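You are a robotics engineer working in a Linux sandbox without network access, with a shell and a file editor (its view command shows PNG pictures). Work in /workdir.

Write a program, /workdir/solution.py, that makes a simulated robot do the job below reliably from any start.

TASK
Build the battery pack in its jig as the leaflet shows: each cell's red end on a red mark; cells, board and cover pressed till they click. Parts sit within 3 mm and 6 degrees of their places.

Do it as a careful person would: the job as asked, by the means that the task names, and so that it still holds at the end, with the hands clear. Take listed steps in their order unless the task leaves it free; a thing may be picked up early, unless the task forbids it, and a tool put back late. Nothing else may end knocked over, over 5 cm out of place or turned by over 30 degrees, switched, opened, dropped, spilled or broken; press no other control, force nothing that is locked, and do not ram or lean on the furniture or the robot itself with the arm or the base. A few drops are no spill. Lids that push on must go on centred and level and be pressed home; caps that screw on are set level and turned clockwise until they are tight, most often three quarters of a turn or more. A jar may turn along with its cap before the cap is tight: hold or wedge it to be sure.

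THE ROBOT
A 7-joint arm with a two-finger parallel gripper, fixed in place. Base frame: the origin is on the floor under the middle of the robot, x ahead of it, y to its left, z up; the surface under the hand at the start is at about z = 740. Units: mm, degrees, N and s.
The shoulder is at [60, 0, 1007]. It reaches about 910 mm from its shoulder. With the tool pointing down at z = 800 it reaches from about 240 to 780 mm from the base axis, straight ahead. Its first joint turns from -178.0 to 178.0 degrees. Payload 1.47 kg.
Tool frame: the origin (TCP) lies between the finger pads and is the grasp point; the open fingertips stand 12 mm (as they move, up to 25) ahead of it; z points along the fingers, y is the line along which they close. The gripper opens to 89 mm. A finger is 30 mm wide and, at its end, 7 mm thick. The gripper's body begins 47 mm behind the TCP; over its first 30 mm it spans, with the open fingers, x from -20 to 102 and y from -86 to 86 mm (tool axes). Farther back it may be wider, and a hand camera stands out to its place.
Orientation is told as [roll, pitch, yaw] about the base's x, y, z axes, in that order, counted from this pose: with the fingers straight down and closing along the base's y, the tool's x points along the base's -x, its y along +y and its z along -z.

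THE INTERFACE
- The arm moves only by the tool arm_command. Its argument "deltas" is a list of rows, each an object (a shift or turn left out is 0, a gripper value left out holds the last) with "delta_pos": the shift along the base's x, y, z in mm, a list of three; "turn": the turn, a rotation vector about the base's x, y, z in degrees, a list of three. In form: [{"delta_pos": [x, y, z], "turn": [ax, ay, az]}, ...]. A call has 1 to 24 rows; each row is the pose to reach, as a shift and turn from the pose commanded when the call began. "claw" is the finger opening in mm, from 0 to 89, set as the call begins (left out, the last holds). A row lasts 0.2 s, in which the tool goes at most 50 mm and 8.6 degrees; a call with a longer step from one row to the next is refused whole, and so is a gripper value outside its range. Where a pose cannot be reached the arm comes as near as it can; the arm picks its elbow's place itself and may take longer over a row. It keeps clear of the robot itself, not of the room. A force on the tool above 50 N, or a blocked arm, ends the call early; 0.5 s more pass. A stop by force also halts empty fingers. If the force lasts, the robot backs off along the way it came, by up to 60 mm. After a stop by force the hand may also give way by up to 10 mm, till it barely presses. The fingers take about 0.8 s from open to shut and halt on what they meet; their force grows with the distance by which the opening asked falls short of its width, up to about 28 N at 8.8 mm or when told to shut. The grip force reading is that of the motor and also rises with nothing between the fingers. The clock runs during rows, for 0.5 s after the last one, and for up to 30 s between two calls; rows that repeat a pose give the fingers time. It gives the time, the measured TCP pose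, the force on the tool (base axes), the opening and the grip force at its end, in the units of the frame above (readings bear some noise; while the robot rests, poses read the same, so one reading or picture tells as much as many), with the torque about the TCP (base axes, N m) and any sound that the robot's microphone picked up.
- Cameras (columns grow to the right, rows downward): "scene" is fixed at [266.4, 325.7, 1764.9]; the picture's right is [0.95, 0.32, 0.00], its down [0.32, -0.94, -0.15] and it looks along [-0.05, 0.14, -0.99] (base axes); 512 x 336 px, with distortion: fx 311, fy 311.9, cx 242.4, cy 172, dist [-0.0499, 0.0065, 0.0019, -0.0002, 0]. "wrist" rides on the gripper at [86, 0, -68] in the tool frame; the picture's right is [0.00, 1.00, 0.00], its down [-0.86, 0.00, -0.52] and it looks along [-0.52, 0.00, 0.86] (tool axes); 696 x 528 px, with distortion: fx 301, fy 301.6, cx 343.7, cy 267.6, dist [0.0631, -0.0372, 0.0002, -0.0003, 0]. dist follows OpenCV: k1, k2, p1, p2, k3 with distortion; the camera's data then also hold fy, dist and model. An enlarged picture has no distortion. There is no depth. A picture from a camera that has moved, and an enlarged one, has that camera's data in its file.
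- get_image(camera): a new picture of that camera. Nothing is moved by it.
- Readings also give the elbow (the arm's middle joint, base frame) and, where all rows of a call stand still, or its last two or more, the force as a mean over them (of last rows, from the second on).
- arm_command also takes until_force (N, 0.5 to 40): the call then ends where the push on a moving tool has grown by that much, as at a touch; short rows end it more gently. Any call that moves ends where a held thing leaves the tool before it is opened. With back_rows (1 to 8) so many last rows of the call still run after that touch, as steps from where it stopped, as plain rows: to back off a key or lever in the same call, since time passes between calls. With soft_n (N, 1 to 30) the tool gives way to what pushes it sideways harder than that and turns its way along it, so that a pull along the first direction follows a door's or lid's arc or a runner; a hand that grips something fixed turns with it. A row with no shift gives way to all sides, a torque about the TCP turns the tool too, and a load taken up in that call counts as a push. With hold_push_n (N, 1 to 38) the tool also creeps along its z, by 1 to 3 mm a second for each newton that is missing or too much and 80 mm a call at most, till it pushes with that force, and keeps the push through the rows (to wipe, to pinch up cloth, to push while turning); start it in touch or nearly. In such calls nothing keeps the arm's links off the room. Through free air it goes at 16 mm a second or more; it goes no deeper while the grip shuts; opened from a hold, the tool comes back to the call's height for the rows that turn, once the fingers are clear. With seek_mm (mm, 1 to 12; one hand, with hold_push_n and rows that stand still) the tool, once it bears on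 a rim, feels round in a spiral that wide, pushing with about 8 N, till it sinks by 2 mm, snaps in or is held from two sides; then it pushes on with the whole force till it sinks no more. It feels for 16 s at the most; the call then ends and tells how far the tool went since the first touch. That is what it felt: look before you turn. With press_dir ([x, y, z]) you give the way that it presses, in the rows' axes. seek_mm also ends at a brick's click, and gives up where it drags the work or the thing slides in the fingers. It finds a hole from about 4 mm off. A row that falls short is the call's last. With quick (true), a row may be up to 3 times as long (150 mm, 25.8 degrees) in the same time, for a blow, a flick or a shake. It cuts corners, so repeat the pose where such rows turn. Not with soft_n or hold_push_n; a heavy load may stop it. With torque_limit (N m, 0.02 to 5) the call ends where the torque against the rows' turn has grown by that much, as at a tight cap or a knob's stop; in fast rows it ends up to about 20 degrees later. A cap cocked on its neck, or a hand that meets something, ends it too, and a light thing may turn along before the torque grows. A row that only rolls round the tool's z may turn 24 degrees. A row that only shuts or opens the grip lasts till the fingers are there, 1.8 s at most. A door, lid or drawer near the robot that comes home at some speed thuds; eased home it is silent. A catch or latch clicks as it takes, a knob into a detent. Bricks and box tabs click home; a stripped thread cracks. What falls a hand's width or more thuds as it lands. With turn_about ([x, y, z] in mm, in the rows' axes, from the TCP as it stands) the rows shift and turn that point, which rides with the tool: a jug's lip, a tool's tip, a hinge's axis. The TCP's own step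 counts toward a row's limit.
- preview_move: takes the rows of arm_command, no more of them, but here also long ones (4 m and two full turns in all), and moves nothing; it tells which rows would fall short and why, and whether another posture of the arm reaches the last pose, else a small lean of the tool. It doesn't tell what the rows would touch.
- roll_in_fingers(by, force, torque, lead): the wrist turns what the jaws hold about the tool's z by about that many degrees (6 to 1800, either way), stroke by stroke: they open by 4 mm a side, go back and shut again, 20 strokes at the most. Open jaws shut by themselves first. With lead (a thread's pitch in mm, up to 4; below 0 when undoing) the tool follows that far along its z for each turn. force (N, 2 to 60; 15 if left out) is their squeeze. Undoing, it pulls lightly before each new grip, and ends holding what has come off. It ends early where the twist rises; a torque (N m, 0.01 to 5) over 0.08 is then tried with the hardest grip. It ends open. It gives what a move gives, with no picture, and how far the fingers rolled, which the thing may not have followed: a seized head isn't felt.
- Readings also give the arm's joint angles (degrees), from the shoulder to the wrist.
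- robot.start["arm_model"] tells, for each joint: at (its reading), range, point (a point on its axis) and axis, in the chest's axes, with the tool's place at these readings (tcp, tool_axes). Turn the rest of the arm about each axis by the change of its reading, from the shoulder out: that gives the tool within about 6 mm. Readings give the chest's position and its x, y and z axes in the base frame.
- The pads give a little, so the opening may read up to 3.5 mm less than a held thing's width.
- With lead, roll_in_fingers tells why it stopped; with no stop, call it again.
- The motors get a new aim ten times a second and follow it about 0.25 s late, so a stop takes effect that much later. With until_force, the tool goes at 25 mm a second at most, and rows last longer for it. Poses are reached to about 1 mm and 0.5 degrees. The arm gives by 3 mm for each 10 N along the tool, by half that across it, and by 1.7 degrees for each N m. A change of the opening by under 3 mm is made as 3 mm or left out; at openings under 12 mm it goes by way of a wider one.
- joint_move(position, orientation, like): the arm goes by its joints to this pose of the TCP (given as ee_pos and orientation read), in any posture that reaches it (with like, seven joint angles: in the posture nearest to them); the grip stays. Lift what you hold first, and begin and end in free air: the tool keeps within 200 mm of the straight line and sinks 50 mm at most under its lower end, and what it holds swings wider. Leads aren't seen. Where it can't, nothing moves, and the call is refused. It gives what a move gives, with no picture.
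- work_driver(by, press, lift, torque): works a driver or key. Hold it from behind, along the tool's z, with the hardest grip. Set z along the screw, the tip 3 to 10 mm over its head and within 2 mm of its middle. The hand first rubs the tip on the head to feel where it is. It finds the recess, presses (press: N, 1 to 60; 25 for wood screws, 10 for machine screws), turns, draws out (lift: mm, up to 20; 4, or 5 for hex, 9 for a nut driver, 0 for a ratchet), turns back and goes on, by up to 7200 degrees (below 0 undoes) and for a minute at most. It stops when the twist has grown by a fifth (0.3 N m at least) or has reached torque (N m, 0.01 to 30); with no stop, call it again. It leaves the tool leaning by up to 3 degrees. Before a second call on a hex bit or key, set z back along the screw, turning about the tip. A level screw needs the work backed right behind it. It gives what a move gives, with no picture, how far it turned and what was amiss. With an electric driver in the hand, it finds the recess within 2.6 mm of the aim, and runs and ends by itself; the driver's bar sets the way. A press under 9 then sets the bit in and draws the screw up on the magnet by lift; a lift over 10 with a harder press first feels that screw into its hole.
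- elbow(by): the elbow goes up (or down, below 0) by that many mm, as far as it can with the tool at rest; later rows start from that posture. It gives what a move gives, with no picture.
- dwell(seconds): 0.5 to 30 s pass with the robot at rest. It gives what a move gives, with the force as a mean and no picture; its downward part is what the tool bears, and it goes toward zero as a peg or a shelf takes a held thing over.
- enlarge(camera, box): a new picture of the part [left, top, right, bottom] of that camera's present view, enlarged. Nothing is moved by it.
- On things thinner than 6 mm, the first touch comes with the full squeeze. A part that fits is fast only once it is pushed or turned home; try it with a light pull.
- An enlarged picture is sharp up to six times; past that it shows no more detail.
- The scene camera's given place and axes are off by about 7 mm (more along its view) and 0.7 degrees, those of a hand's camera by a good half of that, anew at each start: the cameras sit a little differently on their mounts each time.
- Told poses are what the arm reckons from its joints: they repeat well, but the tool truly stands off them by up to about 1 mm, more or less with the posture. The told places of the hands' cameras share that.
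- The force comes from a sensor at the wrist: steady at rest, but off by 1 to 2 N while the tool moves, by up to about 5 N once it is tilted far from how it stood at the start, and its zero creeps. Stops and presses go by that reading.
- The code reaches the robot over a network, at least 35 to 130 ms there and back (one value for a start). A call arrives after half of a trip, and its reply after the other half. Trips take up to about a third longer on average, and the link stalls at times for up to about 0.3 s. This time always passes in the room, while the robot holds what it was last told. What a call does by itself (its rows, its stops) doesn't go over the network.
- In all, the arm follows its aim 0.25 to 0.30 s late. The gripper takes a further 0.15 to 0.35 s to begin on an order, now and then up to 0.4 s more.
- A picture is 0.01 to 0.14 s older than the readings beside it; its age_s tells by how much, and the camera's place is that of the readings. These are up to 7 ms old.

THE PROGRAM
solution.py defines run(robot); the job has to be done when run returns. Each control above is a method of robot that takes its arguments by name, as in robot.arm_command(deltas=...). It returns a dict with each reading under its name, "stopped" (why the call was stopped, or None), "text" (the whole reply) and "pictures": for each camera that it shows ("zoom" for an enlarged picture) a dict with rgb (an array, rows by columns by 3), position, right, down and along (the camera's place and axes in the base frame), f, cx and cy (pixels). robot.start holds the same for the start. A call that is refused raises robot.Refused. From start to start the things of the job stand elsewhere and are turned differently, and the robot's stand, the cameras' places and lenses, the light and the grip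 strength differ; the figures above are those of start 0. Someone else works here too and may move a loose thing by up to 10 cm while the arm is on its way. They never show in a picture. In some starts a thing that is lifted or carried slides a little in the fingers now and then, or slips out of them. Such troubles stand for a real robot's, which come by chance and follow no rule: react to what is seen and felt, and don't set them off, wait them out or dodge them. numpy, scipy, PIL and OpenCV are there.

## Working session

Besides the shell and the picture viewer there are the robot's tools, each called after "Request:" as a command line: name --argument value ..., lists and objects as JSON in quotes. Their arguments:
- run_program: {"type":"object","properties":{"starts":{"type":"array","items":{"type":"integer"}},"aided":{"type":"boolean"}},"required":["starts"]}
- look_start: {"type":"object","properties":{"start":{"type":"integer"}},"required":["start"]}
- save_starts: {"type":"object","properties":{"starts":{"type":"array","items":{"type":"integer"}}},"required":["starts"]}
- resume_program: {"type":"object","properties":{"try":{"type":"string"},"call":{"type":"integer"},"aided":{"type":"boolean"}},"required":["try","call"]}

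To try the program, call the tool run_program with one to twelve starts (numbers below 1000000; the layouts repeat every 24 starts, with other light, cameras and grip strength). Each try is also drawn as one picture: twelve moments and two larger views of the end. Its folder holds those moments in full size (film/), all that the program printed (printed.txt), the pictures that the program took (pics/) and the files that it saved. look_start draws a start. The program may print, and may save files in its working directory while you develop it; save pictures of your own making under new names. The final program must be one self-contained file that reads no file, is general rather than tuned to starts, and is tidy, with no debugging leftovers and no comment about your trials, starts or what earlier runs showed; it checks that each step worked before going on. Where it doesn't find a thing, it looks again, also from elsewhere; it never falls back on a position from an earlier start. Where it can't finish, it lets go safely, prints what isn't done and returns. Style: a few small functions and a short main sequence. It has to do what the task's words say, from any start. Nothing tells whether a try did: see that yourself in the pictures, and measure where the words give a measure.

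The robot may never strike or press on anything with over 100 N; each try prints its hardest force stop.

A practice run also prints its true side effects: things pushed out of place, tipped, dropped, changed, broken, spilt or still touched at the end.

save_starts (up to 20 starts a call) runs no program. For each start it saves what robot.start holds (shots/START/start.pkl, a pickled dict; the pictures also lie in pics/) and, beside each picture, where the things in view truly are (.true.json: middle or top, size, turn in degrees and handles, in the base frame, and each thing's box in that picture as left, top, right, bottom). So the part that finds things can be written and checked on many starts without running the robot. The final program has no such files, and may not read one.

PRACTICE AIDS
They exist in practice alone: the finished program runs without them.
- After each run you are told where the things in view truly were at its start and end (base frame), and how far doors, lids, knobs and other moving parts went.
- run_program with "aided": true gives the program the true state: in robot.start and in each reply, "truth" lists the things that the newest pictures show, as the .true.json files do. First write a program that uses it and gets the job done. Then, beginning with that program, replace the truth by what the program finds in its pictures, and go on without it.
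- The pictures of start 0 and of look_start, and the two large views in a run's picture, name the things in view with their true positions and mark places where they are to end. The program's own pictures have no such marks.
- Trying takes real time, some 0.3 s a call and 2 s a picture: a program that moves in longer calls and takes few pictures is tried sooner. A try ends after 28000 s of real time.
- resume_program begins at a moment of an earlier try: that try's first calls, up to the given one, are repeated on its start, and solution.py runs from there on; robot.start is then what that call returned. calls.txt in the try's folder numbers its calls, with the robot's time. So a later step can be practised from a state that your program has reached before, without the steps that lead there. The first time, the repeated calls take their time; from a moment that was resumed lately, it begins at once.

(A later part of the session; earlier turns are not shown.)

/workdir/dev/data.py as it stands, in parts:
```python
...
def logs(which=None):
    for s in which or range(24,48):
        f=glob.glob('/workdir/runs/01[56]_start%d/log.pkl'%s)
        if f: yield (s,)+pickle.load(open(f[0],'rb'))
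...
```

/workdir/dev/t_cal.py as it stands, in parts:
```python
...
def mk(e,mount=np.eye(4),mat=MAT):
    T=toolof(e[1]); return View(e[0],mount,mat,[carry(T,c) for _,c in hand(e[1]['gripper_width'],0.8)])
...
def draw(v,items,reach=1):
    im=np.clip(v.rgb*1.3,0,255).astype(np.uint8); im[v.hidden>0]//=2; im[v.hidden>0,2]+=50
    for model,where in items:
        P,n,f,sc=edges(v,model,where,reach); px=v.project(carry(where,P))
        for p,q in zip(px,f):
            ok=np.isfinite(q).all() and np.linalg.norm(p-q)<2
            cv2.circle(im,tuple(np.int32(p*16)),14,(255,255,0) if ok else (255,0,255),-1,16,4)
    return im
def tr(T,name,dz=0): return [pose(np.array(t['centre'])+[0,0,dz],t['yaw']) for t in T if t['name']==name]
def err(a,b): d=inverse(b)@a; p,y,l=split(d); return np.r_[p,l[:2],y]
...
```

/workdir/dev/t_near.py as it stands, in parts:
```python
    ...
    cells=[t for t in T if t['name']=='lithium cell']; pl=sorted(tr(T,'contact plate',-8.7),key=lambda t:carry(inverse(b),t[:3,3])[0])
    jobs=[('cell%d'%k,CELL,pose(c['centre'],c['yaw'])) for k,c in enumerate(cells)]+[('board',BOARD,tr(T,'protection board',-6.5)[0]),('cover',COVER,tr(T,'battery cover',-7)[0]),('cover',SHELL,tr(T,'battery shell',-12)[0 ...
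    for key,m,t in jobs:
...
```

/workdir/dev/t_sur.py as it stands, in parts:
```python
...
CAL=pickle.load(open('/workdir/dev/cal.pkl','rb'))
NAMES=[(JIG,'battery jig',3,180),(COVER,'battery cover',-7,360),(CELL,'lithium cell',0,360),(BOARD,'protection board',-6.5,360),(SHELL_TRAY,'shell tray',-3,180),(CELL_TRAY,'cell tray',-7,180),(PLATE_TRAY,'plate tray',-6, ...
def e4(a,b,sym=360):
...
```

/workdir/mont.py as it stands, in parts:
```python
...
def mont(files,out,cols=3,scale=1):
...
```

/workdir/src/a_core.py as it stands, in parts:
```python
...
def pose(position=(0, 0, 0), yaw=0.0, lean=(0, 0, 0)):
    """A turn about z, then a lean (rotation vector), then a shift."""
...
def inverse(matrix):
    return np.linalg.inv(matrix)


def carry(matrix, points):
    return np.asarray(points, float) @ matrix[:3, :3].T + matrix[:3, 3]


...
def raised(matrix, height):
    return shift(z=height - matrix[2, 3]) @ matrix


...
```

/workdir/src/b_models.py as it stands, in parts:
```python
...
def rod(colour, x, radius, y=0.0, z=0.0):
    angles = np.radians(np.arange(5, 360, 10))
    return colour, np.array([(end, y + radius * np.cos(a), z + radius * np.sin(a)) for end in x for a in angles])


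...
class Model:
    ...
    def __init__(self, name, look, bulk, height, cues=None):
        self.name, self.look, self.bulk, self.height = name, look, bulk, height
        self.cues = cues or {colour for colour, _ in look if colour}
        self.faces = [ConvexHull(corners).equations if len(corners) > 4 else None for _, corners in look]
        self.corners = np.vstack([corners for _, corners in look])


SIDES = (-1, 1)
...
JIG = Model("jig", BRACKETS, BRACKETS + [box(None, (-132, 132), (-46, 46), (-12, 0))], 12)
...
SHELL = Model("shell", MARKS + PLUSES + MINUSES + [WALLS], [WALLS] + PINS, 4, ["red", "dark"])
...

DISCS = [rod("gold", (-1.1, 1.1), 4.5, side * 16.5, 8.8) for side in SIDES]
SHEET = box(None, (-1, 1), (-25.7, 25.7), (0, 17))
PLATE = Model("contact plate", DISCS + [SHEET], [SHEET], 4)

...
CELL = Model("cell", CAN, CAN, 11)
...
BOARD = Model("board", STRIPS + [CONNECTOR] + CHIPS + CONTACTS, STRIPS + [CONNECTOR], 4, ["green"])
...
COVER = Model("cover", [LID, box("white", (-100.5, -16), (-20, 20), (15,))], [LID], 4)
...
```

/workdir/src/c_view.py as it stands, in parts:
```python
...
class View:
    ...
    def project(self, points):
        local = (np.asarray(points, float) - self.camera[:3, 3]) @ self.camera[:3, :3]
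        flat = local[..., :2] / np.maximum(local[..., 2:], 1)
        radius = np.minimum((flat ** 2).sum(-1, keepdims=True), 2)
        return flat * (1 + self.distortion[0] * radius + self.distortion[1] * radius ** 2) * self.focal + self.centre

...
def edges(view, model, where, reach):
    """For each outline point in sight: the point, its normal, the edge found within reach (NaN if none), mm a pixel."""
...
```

View /workdir/pics/a.png

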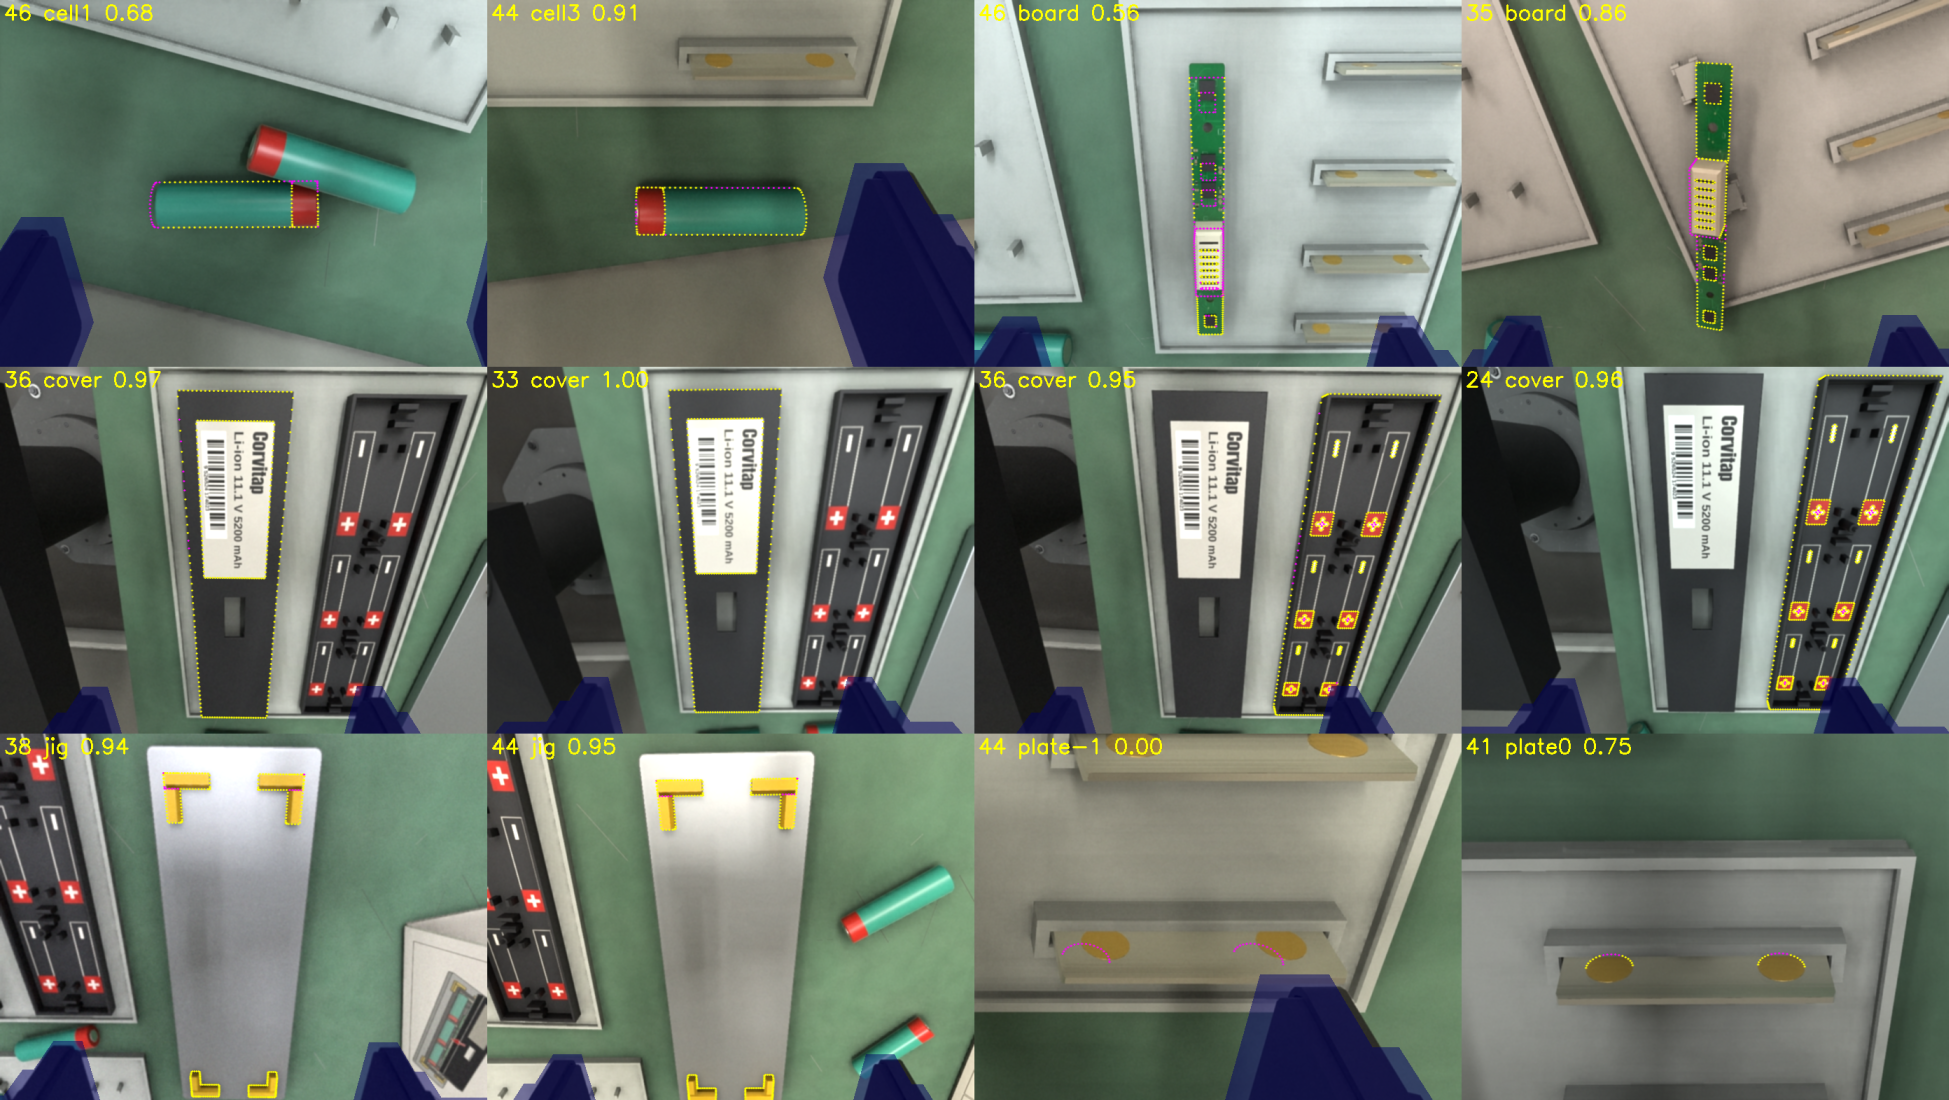

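```bash
cd /workdir; python3 - <<'EOF'
s=open('src/b_models.py').read()
s=s.replace('DISCS = [rod("gold", (-1.1, 1.1), 4.5, side * 16.5, 8.8) for side in SIDES]','DISCS = [rod("gold", (i * 1.2,), 4.5, j * 16.5, 8.8) for i in SIDES for j in SIDES]')
s=s.replace("if len(corners) > 4 else None for _, corners in look]","if np.linalg.matrix_rank(corners - corners[0], 0.01) == 3\n                      else None for _, corners in look]")
open('src/b_models.py','w').write(s)
EOF
cat > dev/t_res.py <<'EOF'
from t_sur import *
R={}
def add(k,v):
    if np.isfinite(v).sum()>2: R.setdefault(k,[]).append(np.nanmedian(v))
def resid(v,m,wh):
    P,n,f,sc=edges(v,m,wh,.9); px=v.project(carry(wh,P)); return P,n,((f-px)*n).sum(1)*sc,px,sc
ims=[]
for s,L,T,b,w in logs():
    mat,mount,S,_,_=CAL[s]
    cells=[t for t in T if t['name']=='lithium cell']
    for k,c in enumerate(cells):
        if c['foot_top_z'] not in([740,758],[744,762]) and 0: continue
        v=mk(L['cell%d'%k],mount,mat); g=pose(np.array(c['centre'])+[0,0,.1],c['yaw'])
        wh,sh=fit([v],CELL,g,(3,3,.02,.02,.02,3),(3,2,1,.7)); P,n,r,px,sc=resid(v,CELL,wh)
        eye=carry(inverse(wh),v.camera[:3,3]); fl='tray' if c['centre'][2]>751 else 'mat'
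        side=(np.abs(P[:,0])<32.4)&(np.abs(P[:,0]-22.5)>.01); vw='redside' if eye[0]>40 else 'tealside' if eye[0]<-40 else 'across'
        add(('side',fl,vw,'+'),r[side&(P[:,1]*np.sign(eye[1])>0)]);add(('side',fl,vw,'-'),r[side&(P[:,1]*np.sign(eye[1])<0)])
        ax_=(v.project(carry(wh,P+[1,0,0]))-px); ax_=(ax_*n).sum(1)*sc; 
        for nm,x in(('redend',32.5),('junc',22.5),('tealend',-32.5)):
            m=(np.abs(P[:,0]-x)<.01)&(np.abs(ax_)>.45); add((nm,vw),r[m]/ax_[m])
        if s in(25,26) and k<4:
            im=draw(v,[(CELL,wh)]); c0=px.mean(0).astype(int); im=cv2.getRectSubPix(im,(300,300),tuple(map(float,c0))); ims.append(tag(cv2.resize(im,None,fx=1.6,fy=1.6),s))
    pl=sorted(tr(T,'contact plate',-8.7),key=lambda t:carry(inverse(b),t[:3,3])[0])
    for key,t in(('plate0',pl[0]),('plate-1',pl[-1])):
        v=mk(L[key],mount,mat); wh,sh=fit([v],PLATE,raised(t,744),(3,3,.02,.02,.02,2)); P,n,r,px,sc=resid(v,PLATE,wh)
        add('disc top',r[P[:,2]>12]); add('disc out',r[np.abs(P[:,1])>20.3]); add('disc in',r[np.abs(P[:,1])<12.7]); add('plate share',np.ones(3)*sh); add('plate dx',np.ones(3)*err(wh,t)[0])
    for key,m,t in(('cover',SHELL,tr(T,'battery shell',-12)[0]),('cover',COVER,raised(tr(T,'battery cover')[0],744)),('jig',JIG,tr(T,'battery jig',3)[0]),('board',BOARD,tr(T,'protection board',-6)[0])):
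        if m is BOARD and t[2,3]>741: continue
        v=mk(L[key],mount,mat); wh,sh=fit([v],m,t,(3,3,.02,.02,.02,2),(3,2,1,.7)); 
        for bi,body in enumerate(m.look):
            P,n,r,px,sc=resid(v,m,wh) if bi==0 else (P,n,r,px,sc)
            lo,hi=body[1].min(0),body[1].max(0); own=((P>lo-.01)&(P<hi+.01)).all(1)
            for a in(0,1):
                d=(v.project(carry(wh,P+np.eye(3)[a]))-px); d=(d*n).sum(1)*sc
                for nm,e in(('lo',lo),('hi',hi)):
                    mm=own&(np.abs(P[:,a]-e[a])<.01)&(np.abs(d)>.3)
                    grp={SHELL:['mark']*6+['plusx','plusy']*6+['minus']*6+['walls'],BOARD:['s1','s2','conn','c1','c2','c3','c4']+['slot']*7}.get(m,range(9))[bi]
                    add((m.name,grp,'xy'[a],nm),r[mm]/d[mm])
for k in sorted(R,key=str):
    if not (len(k)==4 and k[0]!='side'): print(k,len(R[k]),'%.2f ±%.2f'%(np.median(R[k]),np.std(R[k])))
G={}
for k in R:
    if len(k)==4 and k[0]!='side': G.setdefault(k[:2],[]).append('%s%s %.2f±%.2f'%(k[2],k[3],np.median(R[k]),np.std(R[k])))
for k,v in G.items(): print(k,*v)
mont(ims,'/workdir/pics/a.png',4)
EOF
python3 dev/t_res.py 2>&1 | grep -v Warn
```

```text
('junc', 'across') 45 -0.03 ±0.02
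('junc', 'redside') 48 -0.02 ±0.02
('junc', 'tealside') 44 0.13 ±0.06
('redend', 'across') 45 0.04 ±0.05
('redend', 'redside') 48 0.01 ±0.09
('redend', 'tealside') 44 -0.15 ±0.07
('side', 'mat', 'across', '+') 32 0.23 ±0.18
('side', 'mat', 'across', '-') 32 0.06 ±0.10
('side', 'mat', 'redside', '+') 25 0.21 ±0.10
('side', 'mat', 'redside', '-') 25 0.09 ±0.07
('side', 'mat', 'tealside', '+') 25 0.17 ±0.07
('side', 'mat', 'tealside', '-') 25 0.13 ±0.08
('side', 'tray', 'across', '+') 13 -0.04 ±0.14
('side', 'tray', 'across', '-') 13 -0.40 ±0.18
('side', 'tray', 'redside', '+') 23 -0.17 ±0.15
('side', 'tray', 'redside', '-') 23 -0.16 ±0.19
('side', 'tray', 'tealside', '+') 20 -0.10 ±0.11
('side', 'tray', 'tealside', '-') 20 -0.14 ±0.22
('tealend', 'across') 39 0.92 ±0.19
('tealend', 'redside') 40 1.25 ±0.17
('tealend', 'tealside') 19 0.70 ±0.30
disc in 46 0.00 ±0.02
disc out 46 0.04 ±0.05
disc top 46 0.01 ±0.01
plate dx 46 0.20 ±0.92
plate share 46 0.92 ±0.07
('shell', 'mark') xlo 0.09±0.15 xhi 0.06±0.17 ylo 0.06±0.06 yhi -0.03±0.08
('shell', 'plusx') ylo -0.08±0.07 yhi 0.09±0.08
('shell', 'plusy') xlo -0.03±0.13 xhi 0.15±0.22
('shell', 'minus') ylo -0.06±0.07 yhi 0.08±0.09
('shell', 'walls') xlo -0.23±0.13 xhi 1.33±0.36 ylo -0.14±0.06 yhi 0.10±0.08
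('cover', 0) xlo -0.08±0.06 xhi -0.75±0.44 ylo -0.00±0.06 yhi 0.01±0.04
('cover', 1) xlo 0.14±0.07 xhi 0.07±0.07 ylo -0.13±0.04 yhi 0.15±0.06
('jig', 0) xlo 0.07±0.13 xhi -0.08±0.21 ylo 0.17±0.11 yhi -0.09±0.09
('jig', 1) xlo 0.08±0.13 xhi -0.10±0.19 ylo 0.18±0.11 yhi 0.16±0.16
('jig', 2) xlo 0.08±0.12 xhi -0.06±0.20 ylo 0.08±0.11 yhi -0.17±0.12
('jig', 3) xlo 0.08±0.12 xhi -0.12±0.18 ylo -0.17±0.16 yhi -0.17±0.10
('jig', 4) xlo -0.12±0.42 xhi -0.16±0.22 ylo 0.12±0.12 yhi -0.15±0.10
('jig', 5) xlo 0.02±0.35 xhi -0.17±0.22 ylo 0.11±0.09 yhi -0.08±0.18
('jig', 6) xlo -0.12±0.42 xhi -0.17±0.26 ylo 0.12±0.06 yhi -0.13±0.08
('jig', 7) xlo 0.04±0.36 xhi -0.17±0.26 ylo 0.12±0.14 yhi -0.12±0.07
('board', 's1') xlo -0.11±0.24 ylo -0.05±0.05 yhi 0.04±0.03 xhi -0.02±0.11
('board', 's2') xlo 0.03±0.00 xhi 0.03±0.44 ylo -0.03±0.07 yhi 0.03±0.03
('board', 'conn') xlo -0.02±0.11 xhi -0.17±0.35 ylo 0.31±0.53 yhi -0.13±0.36
('board', 'c1') xlo 0.22±0.21 xhi 0.39±0.17 ylo -0.12±0.38 yhi 0.09±0.08
('board', 'c2') xlo 0.33±0.22 xhi 0.43±0.13 ylo -0.12±0.23 yhi 0.06±0.34
('board', 'c3') xlo 0.29±0.20 xhi 0.52±0.07 ylo -0.12±0.27 yhi 0.03±0.63
('board', 'c4') xlo -0.04±0.13 xhi 0.17±0.21 ylo -0.10±0.11 yhi 0.08±0.10
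('board', 'slot') xlo -0.01±0.04 xhi 0.00±0.05
```

View /workdir/pics/a.png

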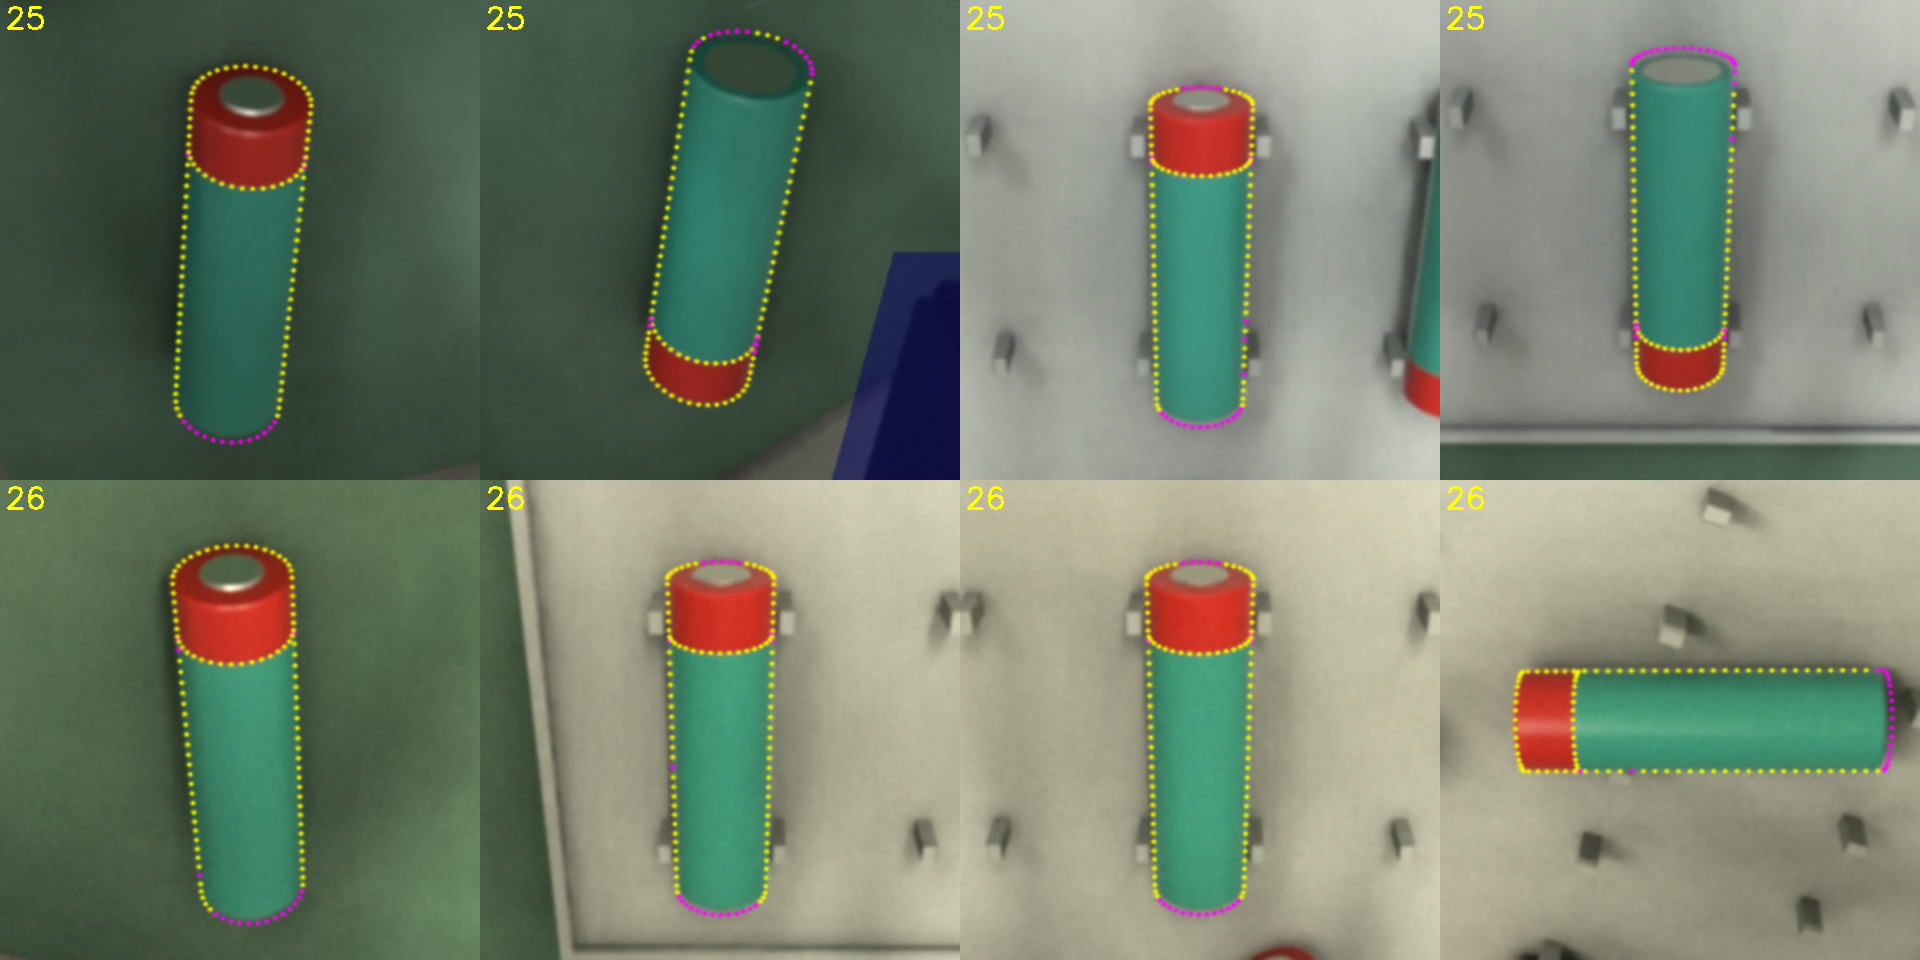

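```bash
cd /workdir && ls -la . src dev && cat src/a_core.py
```

```text
.:
total 52
drwxr-xr-x  8 agent agent  4096 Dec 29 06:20 .
drwxr-xr-x 22 root  root   4096 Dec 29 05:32 ..
drwxr-xr-x  2 agent agent  4096 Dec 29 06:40 dev
-rw-r--r--  1 agent agent   799 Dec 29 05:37 mont.py
drwxr-xr-x  2 agent agent  4096 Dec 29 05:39 pics
drwxr-xr-x 39 agent agent  4096 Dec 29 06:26 runs
drwxr-xr-x 30 agent agent  4096 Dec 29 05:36 shots
-rw-r--r--  1 agent agent 12441 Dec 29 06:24 solution.py
drwxr-xr-x  2 agent agent  4096 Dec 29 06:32 src
drwxr-xr-x  3 agent agent  4096 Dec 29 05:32 start0

dev:
total 84
drwxr-xr-x 2 agent agent  4096 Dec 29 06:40 .
drwxr-xr-x 8 agent agent  4096 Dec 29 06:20 ..
-rw-r--r-- 1 agent agent  2021 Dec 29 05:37 base.py
-rw-r--r-- 1 agent agent  2699 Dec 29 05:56 base2.py
-rw-r--r-- 1 agent agent  1799 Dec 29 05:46 bench.py
-rw-r--r-- 1 agent agent 12725 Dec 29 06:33 cal.pkl
-rw-r--r-- 1 agent agent  2722 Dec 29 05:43 cal1.py
-rw-r--r-- 1 agent agent  3321 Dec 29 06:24 collect.py
-rw-r--r-- 1 agent agent   656 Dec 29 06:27 data.py
-rw-r--r-- 1 agent agent  1184 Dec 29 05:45 grid.py
-rw-r--r-- 1 agent agent   176 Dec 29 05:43 h0.npy
-rw-r--r-- 1 agent agent   351 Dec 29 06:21 showlog.py
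-rw-r--r-- 1 agent agent  2104 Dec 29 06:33 t_cal.py
-rw-r--r-- 1 agent agent   541 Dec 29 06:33 t_cls.py
-rw-r--r-- 1 agent agent  1714 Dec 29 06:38 t_near.py
-rw-r--r-- 1 agent agent  3162 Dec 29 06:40 t_res.py
-rw-r--r-- 1 agent agent  1906 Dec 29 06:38 t_sur.py
-rw-r--r-- 1 agent agent   276 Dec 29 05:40 truths.py

src:
total 36
drwxr-xr-x 2 agent agent  4096 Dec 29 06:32 .
drwxr-xr-x 8 agent agent  4096 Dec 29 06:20 ..
-rw-r--r-- 1 agent agent  6663 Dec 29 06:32 a_core.py
-rw-r--r-- 1 agent agent  5036 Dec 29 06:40 b_models.py
-rw-r--r-- 1 agent agent 11368 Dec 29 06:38 c_view.py
"""Builds the battery pack in its jig: shell, four contact plates, six cells, board, cover.

Poses are 4 x 4 matrices in the base frame; lengths are in mm and angles in degrees.
"""
from itertools import product

import cv2
import numpy as np
from scipy.optimize import least_squares
from scipy.spatial import ConvexHull
from scipy.spatial.transform import Rotation

BENCH_Z = 740.0
SHOULDER = np.array([60.0, 0.0, 1007.0])
UP = np.array([0.0, 0.0, 1.0])
DOWNWARD = np.diag([-1.0, 1.0, -1.0, 1.0])


class Trouble(Exception):
    """A step did not work as it should."""


# ---------------------------------------------------------------- poses

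def pose(position=(0, 0, 0), yaw=0.0, lean=(0, 0, 0)):
    """A turn about z, then a lean (rotation vector), then a shift."""
    result = np.eye(4)
    result[:3, :3] = (Rotation.from_rotvec(lean, degrees=True)
                      * Rotation.from_rotvec(UP * yaw, degrees=True)).as_matrix()
    result[:3, 3] = position
    return result


def split(matrix):
    """The position, yaw and lean that pose() would take to give this matrix."""
    axis = np.cross(UP, matrix[:3, 2])
    sine = np.linalg.norm(axis)
    lean = axis * np.degrees(np.arctan2(sine, matrix[2, 2])) / max(sine, 1e-9)
    level = pose(lean=-lean) @ matrix
    return matrix[:3, 3].copy(), np.degrees(np.arctan2(level[1, 0], level[0, 0])), lean


def shift(x=0.0, y=0.0, z=0.0):
    return pose((x, y, z))


def inverse(matrix):
    return np.linalg.inv(matrix)


def carry(matrix, points):
    return np.asarray(points, float) @ matrix[:3, :3].T + matrix[:3, 3]


def rotation_between(start, end):
    return Rotation.from_matrix(end[:3, :3] @ start[:3, :3].T).as_rotvec(degrees=True)


def apart(one, other):
    """The distance and the angle between two poses."""
    return np.linalg.norm(one[:3, 3] - other[:3, 3]), np.linalg.norm(rotation_between(one, other))


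def wrap(angle):
    return (angle + 180) % 360 - 180


def azimuth(point):
    return np.degrees(np.arctan2(point[1] - SHOULDER[1], point[0] - SHOULDER[0]))


def raised(matrix, height):
    return shift(z=height - matrix[2, 3]) @ matrix


def fingertip(opening):
    """How far the fingertips stand ahead of the TCP."""
    return np.interp(opening, [0, 6, 13, 25, 30, 40, 57, 70, 89],
                     [24.8, 25.2, 25.5, 25.5, 25.2, 24.4, 22, 19, 12.2])


# ---------------------------------------------------------------- the arm

class Arm:
    """Moves the tool to absolute poses and keeps the latest readings."""

    def __init__(self, robot):
        self.robot, self.reading, self.snaps = robot, robot.start, 0
        self.aim = self.tool

    @property
    def tool(self):
        result = shift(*self.reading["ee_pos"])
        result[:3, :3] = Rotation.from_euler("xyz", self.reading["orientation"], degrees=True).as_matrix()
        return result @ DOWNWARD

    @property
    def opening(self):
        return self.reading["gripper_width"]

    def command(self, rows, **options):
        self.reading = self.robot.arm_command(deltas=rows, **options)
        self.snaps += any(word in str(self.reading.get("heard")) for word in ("snap", "click"))
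        return self.reading["stopped"]

    def twist_to(self, goal):
        """The turn about the vertical that leaves the last joint nearest its middle, and that joint's angle."""
        here = self.reading["joint angles"][6] + wrap(azimuth(goal[:3, 3]) - azimuth(self.aim[:3, 3]))
        joint = wrap(here - split(goal @ DOWNWARD)[1] + split(self.aim @ DOWNWARD)[1])
        return here - joint, joint

    def path(self, goal, step):
        (start, yaw, lean), (end, _, end_lean) = split(self.aim @ DOWNWARD), split(goal @ DOWNWARD)
        twist = self.twist_to(goal)[0]
        if abs(wrap(twist)) < 20:
            twist = wrap(twist)
        count = max(np.linalg.norm(end - start) / step, np.hypot(twist, np.linalg.norm(end_lean - lean)) / 7.5, 1)
        return [pose(start + t * (end - start), yaw + t * twist, lean + t * (end_lean - lean)) @ DOWNWARD
                for t in np.linspace(0, 1, int(np.ceil(count)) + 1)[1:]]

    def rows(self, poses):
        return [{"delta_pos": (p[:3, 3] - self.aim[:3, 3]).tolist(), "turn": rotation_between(self.aim, p).tolist()}
                for p in poses]

    def follow(self, poses, **options):
        """Runs through the poses; tells why it was stopped, if it was."""
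        for first in range(0, len(poses), 22):
            part = poses[first:first + 22]
            stopped = self.command(self.rows(part), **options)
            if stopped:
                line = part[-1][:3, 3] - self.aim[:3, 3]
                gone = (self.tool[:3, 3] - self.aim[:3, 3]) @ line / max(line @ line, 1e-6)
                on_line = shift(*(gone * line)) @ self.aim
                self.aim = on_line if max(apart(on_line, self.tool)) < 2.5 else self.tool
                return stopped
            self.aim = part[-1]
        return None

    def move(self, goal, step=40, settle=0, **options):
        """A move through free air."""
        for _ in range(3):
            stopped = self.follow(self.path(goal, step) + [goal] * settle, **options)
            if stopped:
                raise Trouble("a move was stopped: " + stopped)
            if max(apart(self.tool, goal)) < 2:
                drift = 0.3 * (self.tool[:3, 3] - goal[:3, 3])
                self.aim = shift(*drift) @ goal @ pose(lean=0.3 * goal[:3, :3].T @ rotation_between(goal, self.tool))
                return
            self.aim = self.tool
        raise Trouble("a pose is out of reach")

    def touch(self, goal, force=4, step=3):
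        """Goes toward the goal till something resists; tells whether something did."""
        return bool(self.follow(self.path(goal, step), until_force=force))

    def grip(self, opening):
        self.command([{"delta_pos": [0, 0, 0]}], claw=float(opening))

    def reaches(self, *goals):
        poses = [p for goal in goals for p in self.path(goal, 1000)[2::3] + [goal]]
        return "would fall short" not in self.robot.preview_move(deltas=self.rows(poses[-24:]))

    def unwind(self, goal):
        """Goes to the goal by the joints, ending with the elbow straight above the arm."""
        heading = azimuth(goal[:3, 3])
        like = [heading, 0, 0, 110, 0, 75, wrap(heading - split(goal @ DOWNWARD)[1] - 180)]
        angles = Rotation.from_matrix((goal @ DOWNWARD)[:3, :3]).as_euler("xyz", degrees=True)
        self.reading = self.robot.joint_move(position=goal[:3, 3].tolist(), orientation=angles.tolist(),
                                             like=[float(angle) for angle in like])
        self.aim = self.tool
```

```bash
cd /workdir && cat src/b_models.py
```

```text
# ---------------------------------------------------------------- what things look like

# Ranges of log(red / green), log(blue / green) and log brightness, once the mat reads MAT.
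MAT = np.log([76.0, 100.0, 86.0])
COLOURS = {
    "red": ((0.35, 9), (-0.6, 9), (-9, 9)),
    "teal": ((-9, -0.48), (-0.3, 9), (-9, 9)),
    "green": ((-9, -0.45), (-9, -0.3), (-9, 9)),
    "gold": ((-0.12, 0.6), (-9, -0.38), (-9, 9)),
    "grey": ((-0.13, 0.3), (-0.3, 0.3), (-0.4, 9)),
    "white": ((-0.13, 0.3), (-0.3, 0.3), (0.05, 9)),
    "dark": ((-0.2, 0.4), (-0.3, 0.4), (-9, -0.1)),
}


def box(colour, x, y, z):
    """A convex body is a colour (None if it only stands in the way) and its corners."""
    return colour, np.array(list(product(x, y, z)), float)


def rod(colour, x, radius, y=0.0, z=0.0):
    angles = np.radians(np.arange(5, 360, 10))
    return colour, np.array([(end, y + radius * np.cos(a), z + radius * np.sin(a)) for end in x for a in angles])


def span(middle, half):
    return middle - half, middle + half


def tray(length, width):
    """A grey floor with a rim; the origin is on the bench."""
    x, y = length / 2, width / 2
    return ([box("grey", (-x, x), (-y, y), (0, 7))],
            [box(None, (-x, x), (-y, y), (0, 4))]
            + [box(None, (-x, x), (side * y, side * (y - 3.5)), (0, 7)) for side in SIDES]
            + [box(None, (side * x, side * (x - 3.5)), (-y, y), (0, 7)) for side in SIDES])


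class Model:
    """The bodies that a thing is seen by, those that the hand has to avoid, and its usual height."""

    def __init__(self, name, look, bulk, height, cues=None):
        self.name, self.look, self.bulk, self.height = name, look, bulk, height
        self.cues = cues or {colour for colour, _ in look if colour}
        self.faces = [ConvexHull(corners).equations if np.linalg.matrix_rank(corners - corners[0], 0.01) == 3
                      else None for _, corners in look]
        self.corners = np.vstack([corners for _, corners in look])


SIDES = (-1, 1)
SLOTS = (-103.5, -34.5, 34.5, 103.5)
BAYS = [(x, y) for y in (16.5, -16.5) for x in (-69, 0, 69)]
SOCKETS = [(x, 32.5) for x in (-63, -21, 21, 63)]

BRACKETS = [box("gold", (i * x, i * 120.2), (j * y, j * 36.2), (0, 7))
            for i in SIDES for j in SIDES for x, y in ((113.2, 13), (97, 29.2))]
JIG = Model("jig", BRACKETS, BRACKETS + [box(None, (-132, 132), (-46, 46), (-12, 0))], 12)

MARKS = [box("red", span(x + 20.85, 7.2), span(y, 6.25), (2.6,)) for x, y in BAYS]
PLUSES = [box("white", span(x + 20.85, i), span(y, j), (2.6,)) for x, y in BAYS for i, j in ((4, 1.1), (1.1, 4))]
WALLS = box("dark", (-112.5, 112.5), (-28.5, 28.5), (0, 11))
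PINS = [box(None, span(side * 42, 2.5), (-2.5, 2.5), (0, 24)) for side in SIDES]
MINUSES = [box("white", span(x - 20.15, 4), span(y, 1.1), (2.6,)) for x, y in BAYS]
SHELL = Model("shell", MARKS + PLUSES + MINUSES + [WALLS], [WALLS] + PINS, 4, ["red", "dark"])
PRINT = Model("marks", MARKS + PLUSES, [], 4, ["red"])

DISCS = [rod("gold", (i * 1.2,), 4.5, j * 16.5, 8.8) for i in SIDES for j in SIDES]
SHEET = box(None, (-1, 1), (-25.7, 25.7), (0, 17))
PLATE = Model("contact plate", DISCS + [SHEET], [SHEET], 4)

CAN = [rod("teal", (-32.5, 22.5), 9.1), rod("red", (22.5, 32.5), 9.1)]
CELL = Model("cell", CAN, CAN, 11)

STRIPS = [box("green", x, (-6.5, 6.5), (0, 1.6)) for x in ((-65, -1), (29, 65))]
CONNECTOR = box("grey", (-1, 29), (-6.3, 6.3), (1.6, 13))
CHIPS = [box("dark", span(x, 3.5), (-3, 3), (1.6, 2.6)) for x in (-56.5, -28.5, -16.5, 55)]
CONTACTS = [box("dark", span(14 + 3.5 * k, 0.5), (-4, 4), (13,)) for k in range(-3, 4)]
BOARD = Model("board", STRIPS + [CONNECTOR] + CHIPS + CONTACTS, STRIPS + [CONNECTOR], 4, ["green"])

LID = box("dark", (-112.5, 112.5), (-28.5, 28.5), (0, 15))
COVER = Model("cover", [LID, box("white", (-100.5, -16), (-20, 20), (15,))], [LID], 4)

SHELL_TRAY = Model("shell tray", *tray(250, 176), 0)
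CELL_TRAY = Model("cell tray", *tray(216, 176), 0)
CELL_TRAY.bulk += [box(None, span(x + i * 24, 2), span(y + j * 11, 1.5), (0, 14))
                   for x in (-50, 50) for y in (-52, 0, 52) for i in SIDES for j in SIDES]
PLATE_TRAY = Model("plate tray", *tray(170, 146), 0)
PLATE_TRAY.bulk += [box(None, span(x, 4), span(y, 29), (0, 10)) for x, y in SOCKETS]
PLATE_TRAY.bulk += [box(None, span(side * 22, 6), span(-41, 6), (0, 12)) for side in SIDES]
LEAFLET = Model("leaflet", [box("grey", (-210, 210), (0, 40), (0,))], [], 0)
PAGE = Model("page", [("grey", np.array([(x, z / 2, z) for x in (-210, 210) for z in (0, 120)], float))], [], 0)


def hand(opening, margin=0.0):
    """The fingers and the gripper's body in the tool's frame, as boxes."""
    inner, tip = opening / 2, fingertip(opening) + margin
    return [box(None, span(0, x + margin), (side * (inner - margin), side * (inner + thick + margin)), (tip - back, tip - ahead))
            for side in SIDES for x, thick, ahead, back in ((15, 7, 0, 12), (15, 10, 12, 22), (16, 22, 22, 45),
                                                            (18, 42, 45, 75))]
```

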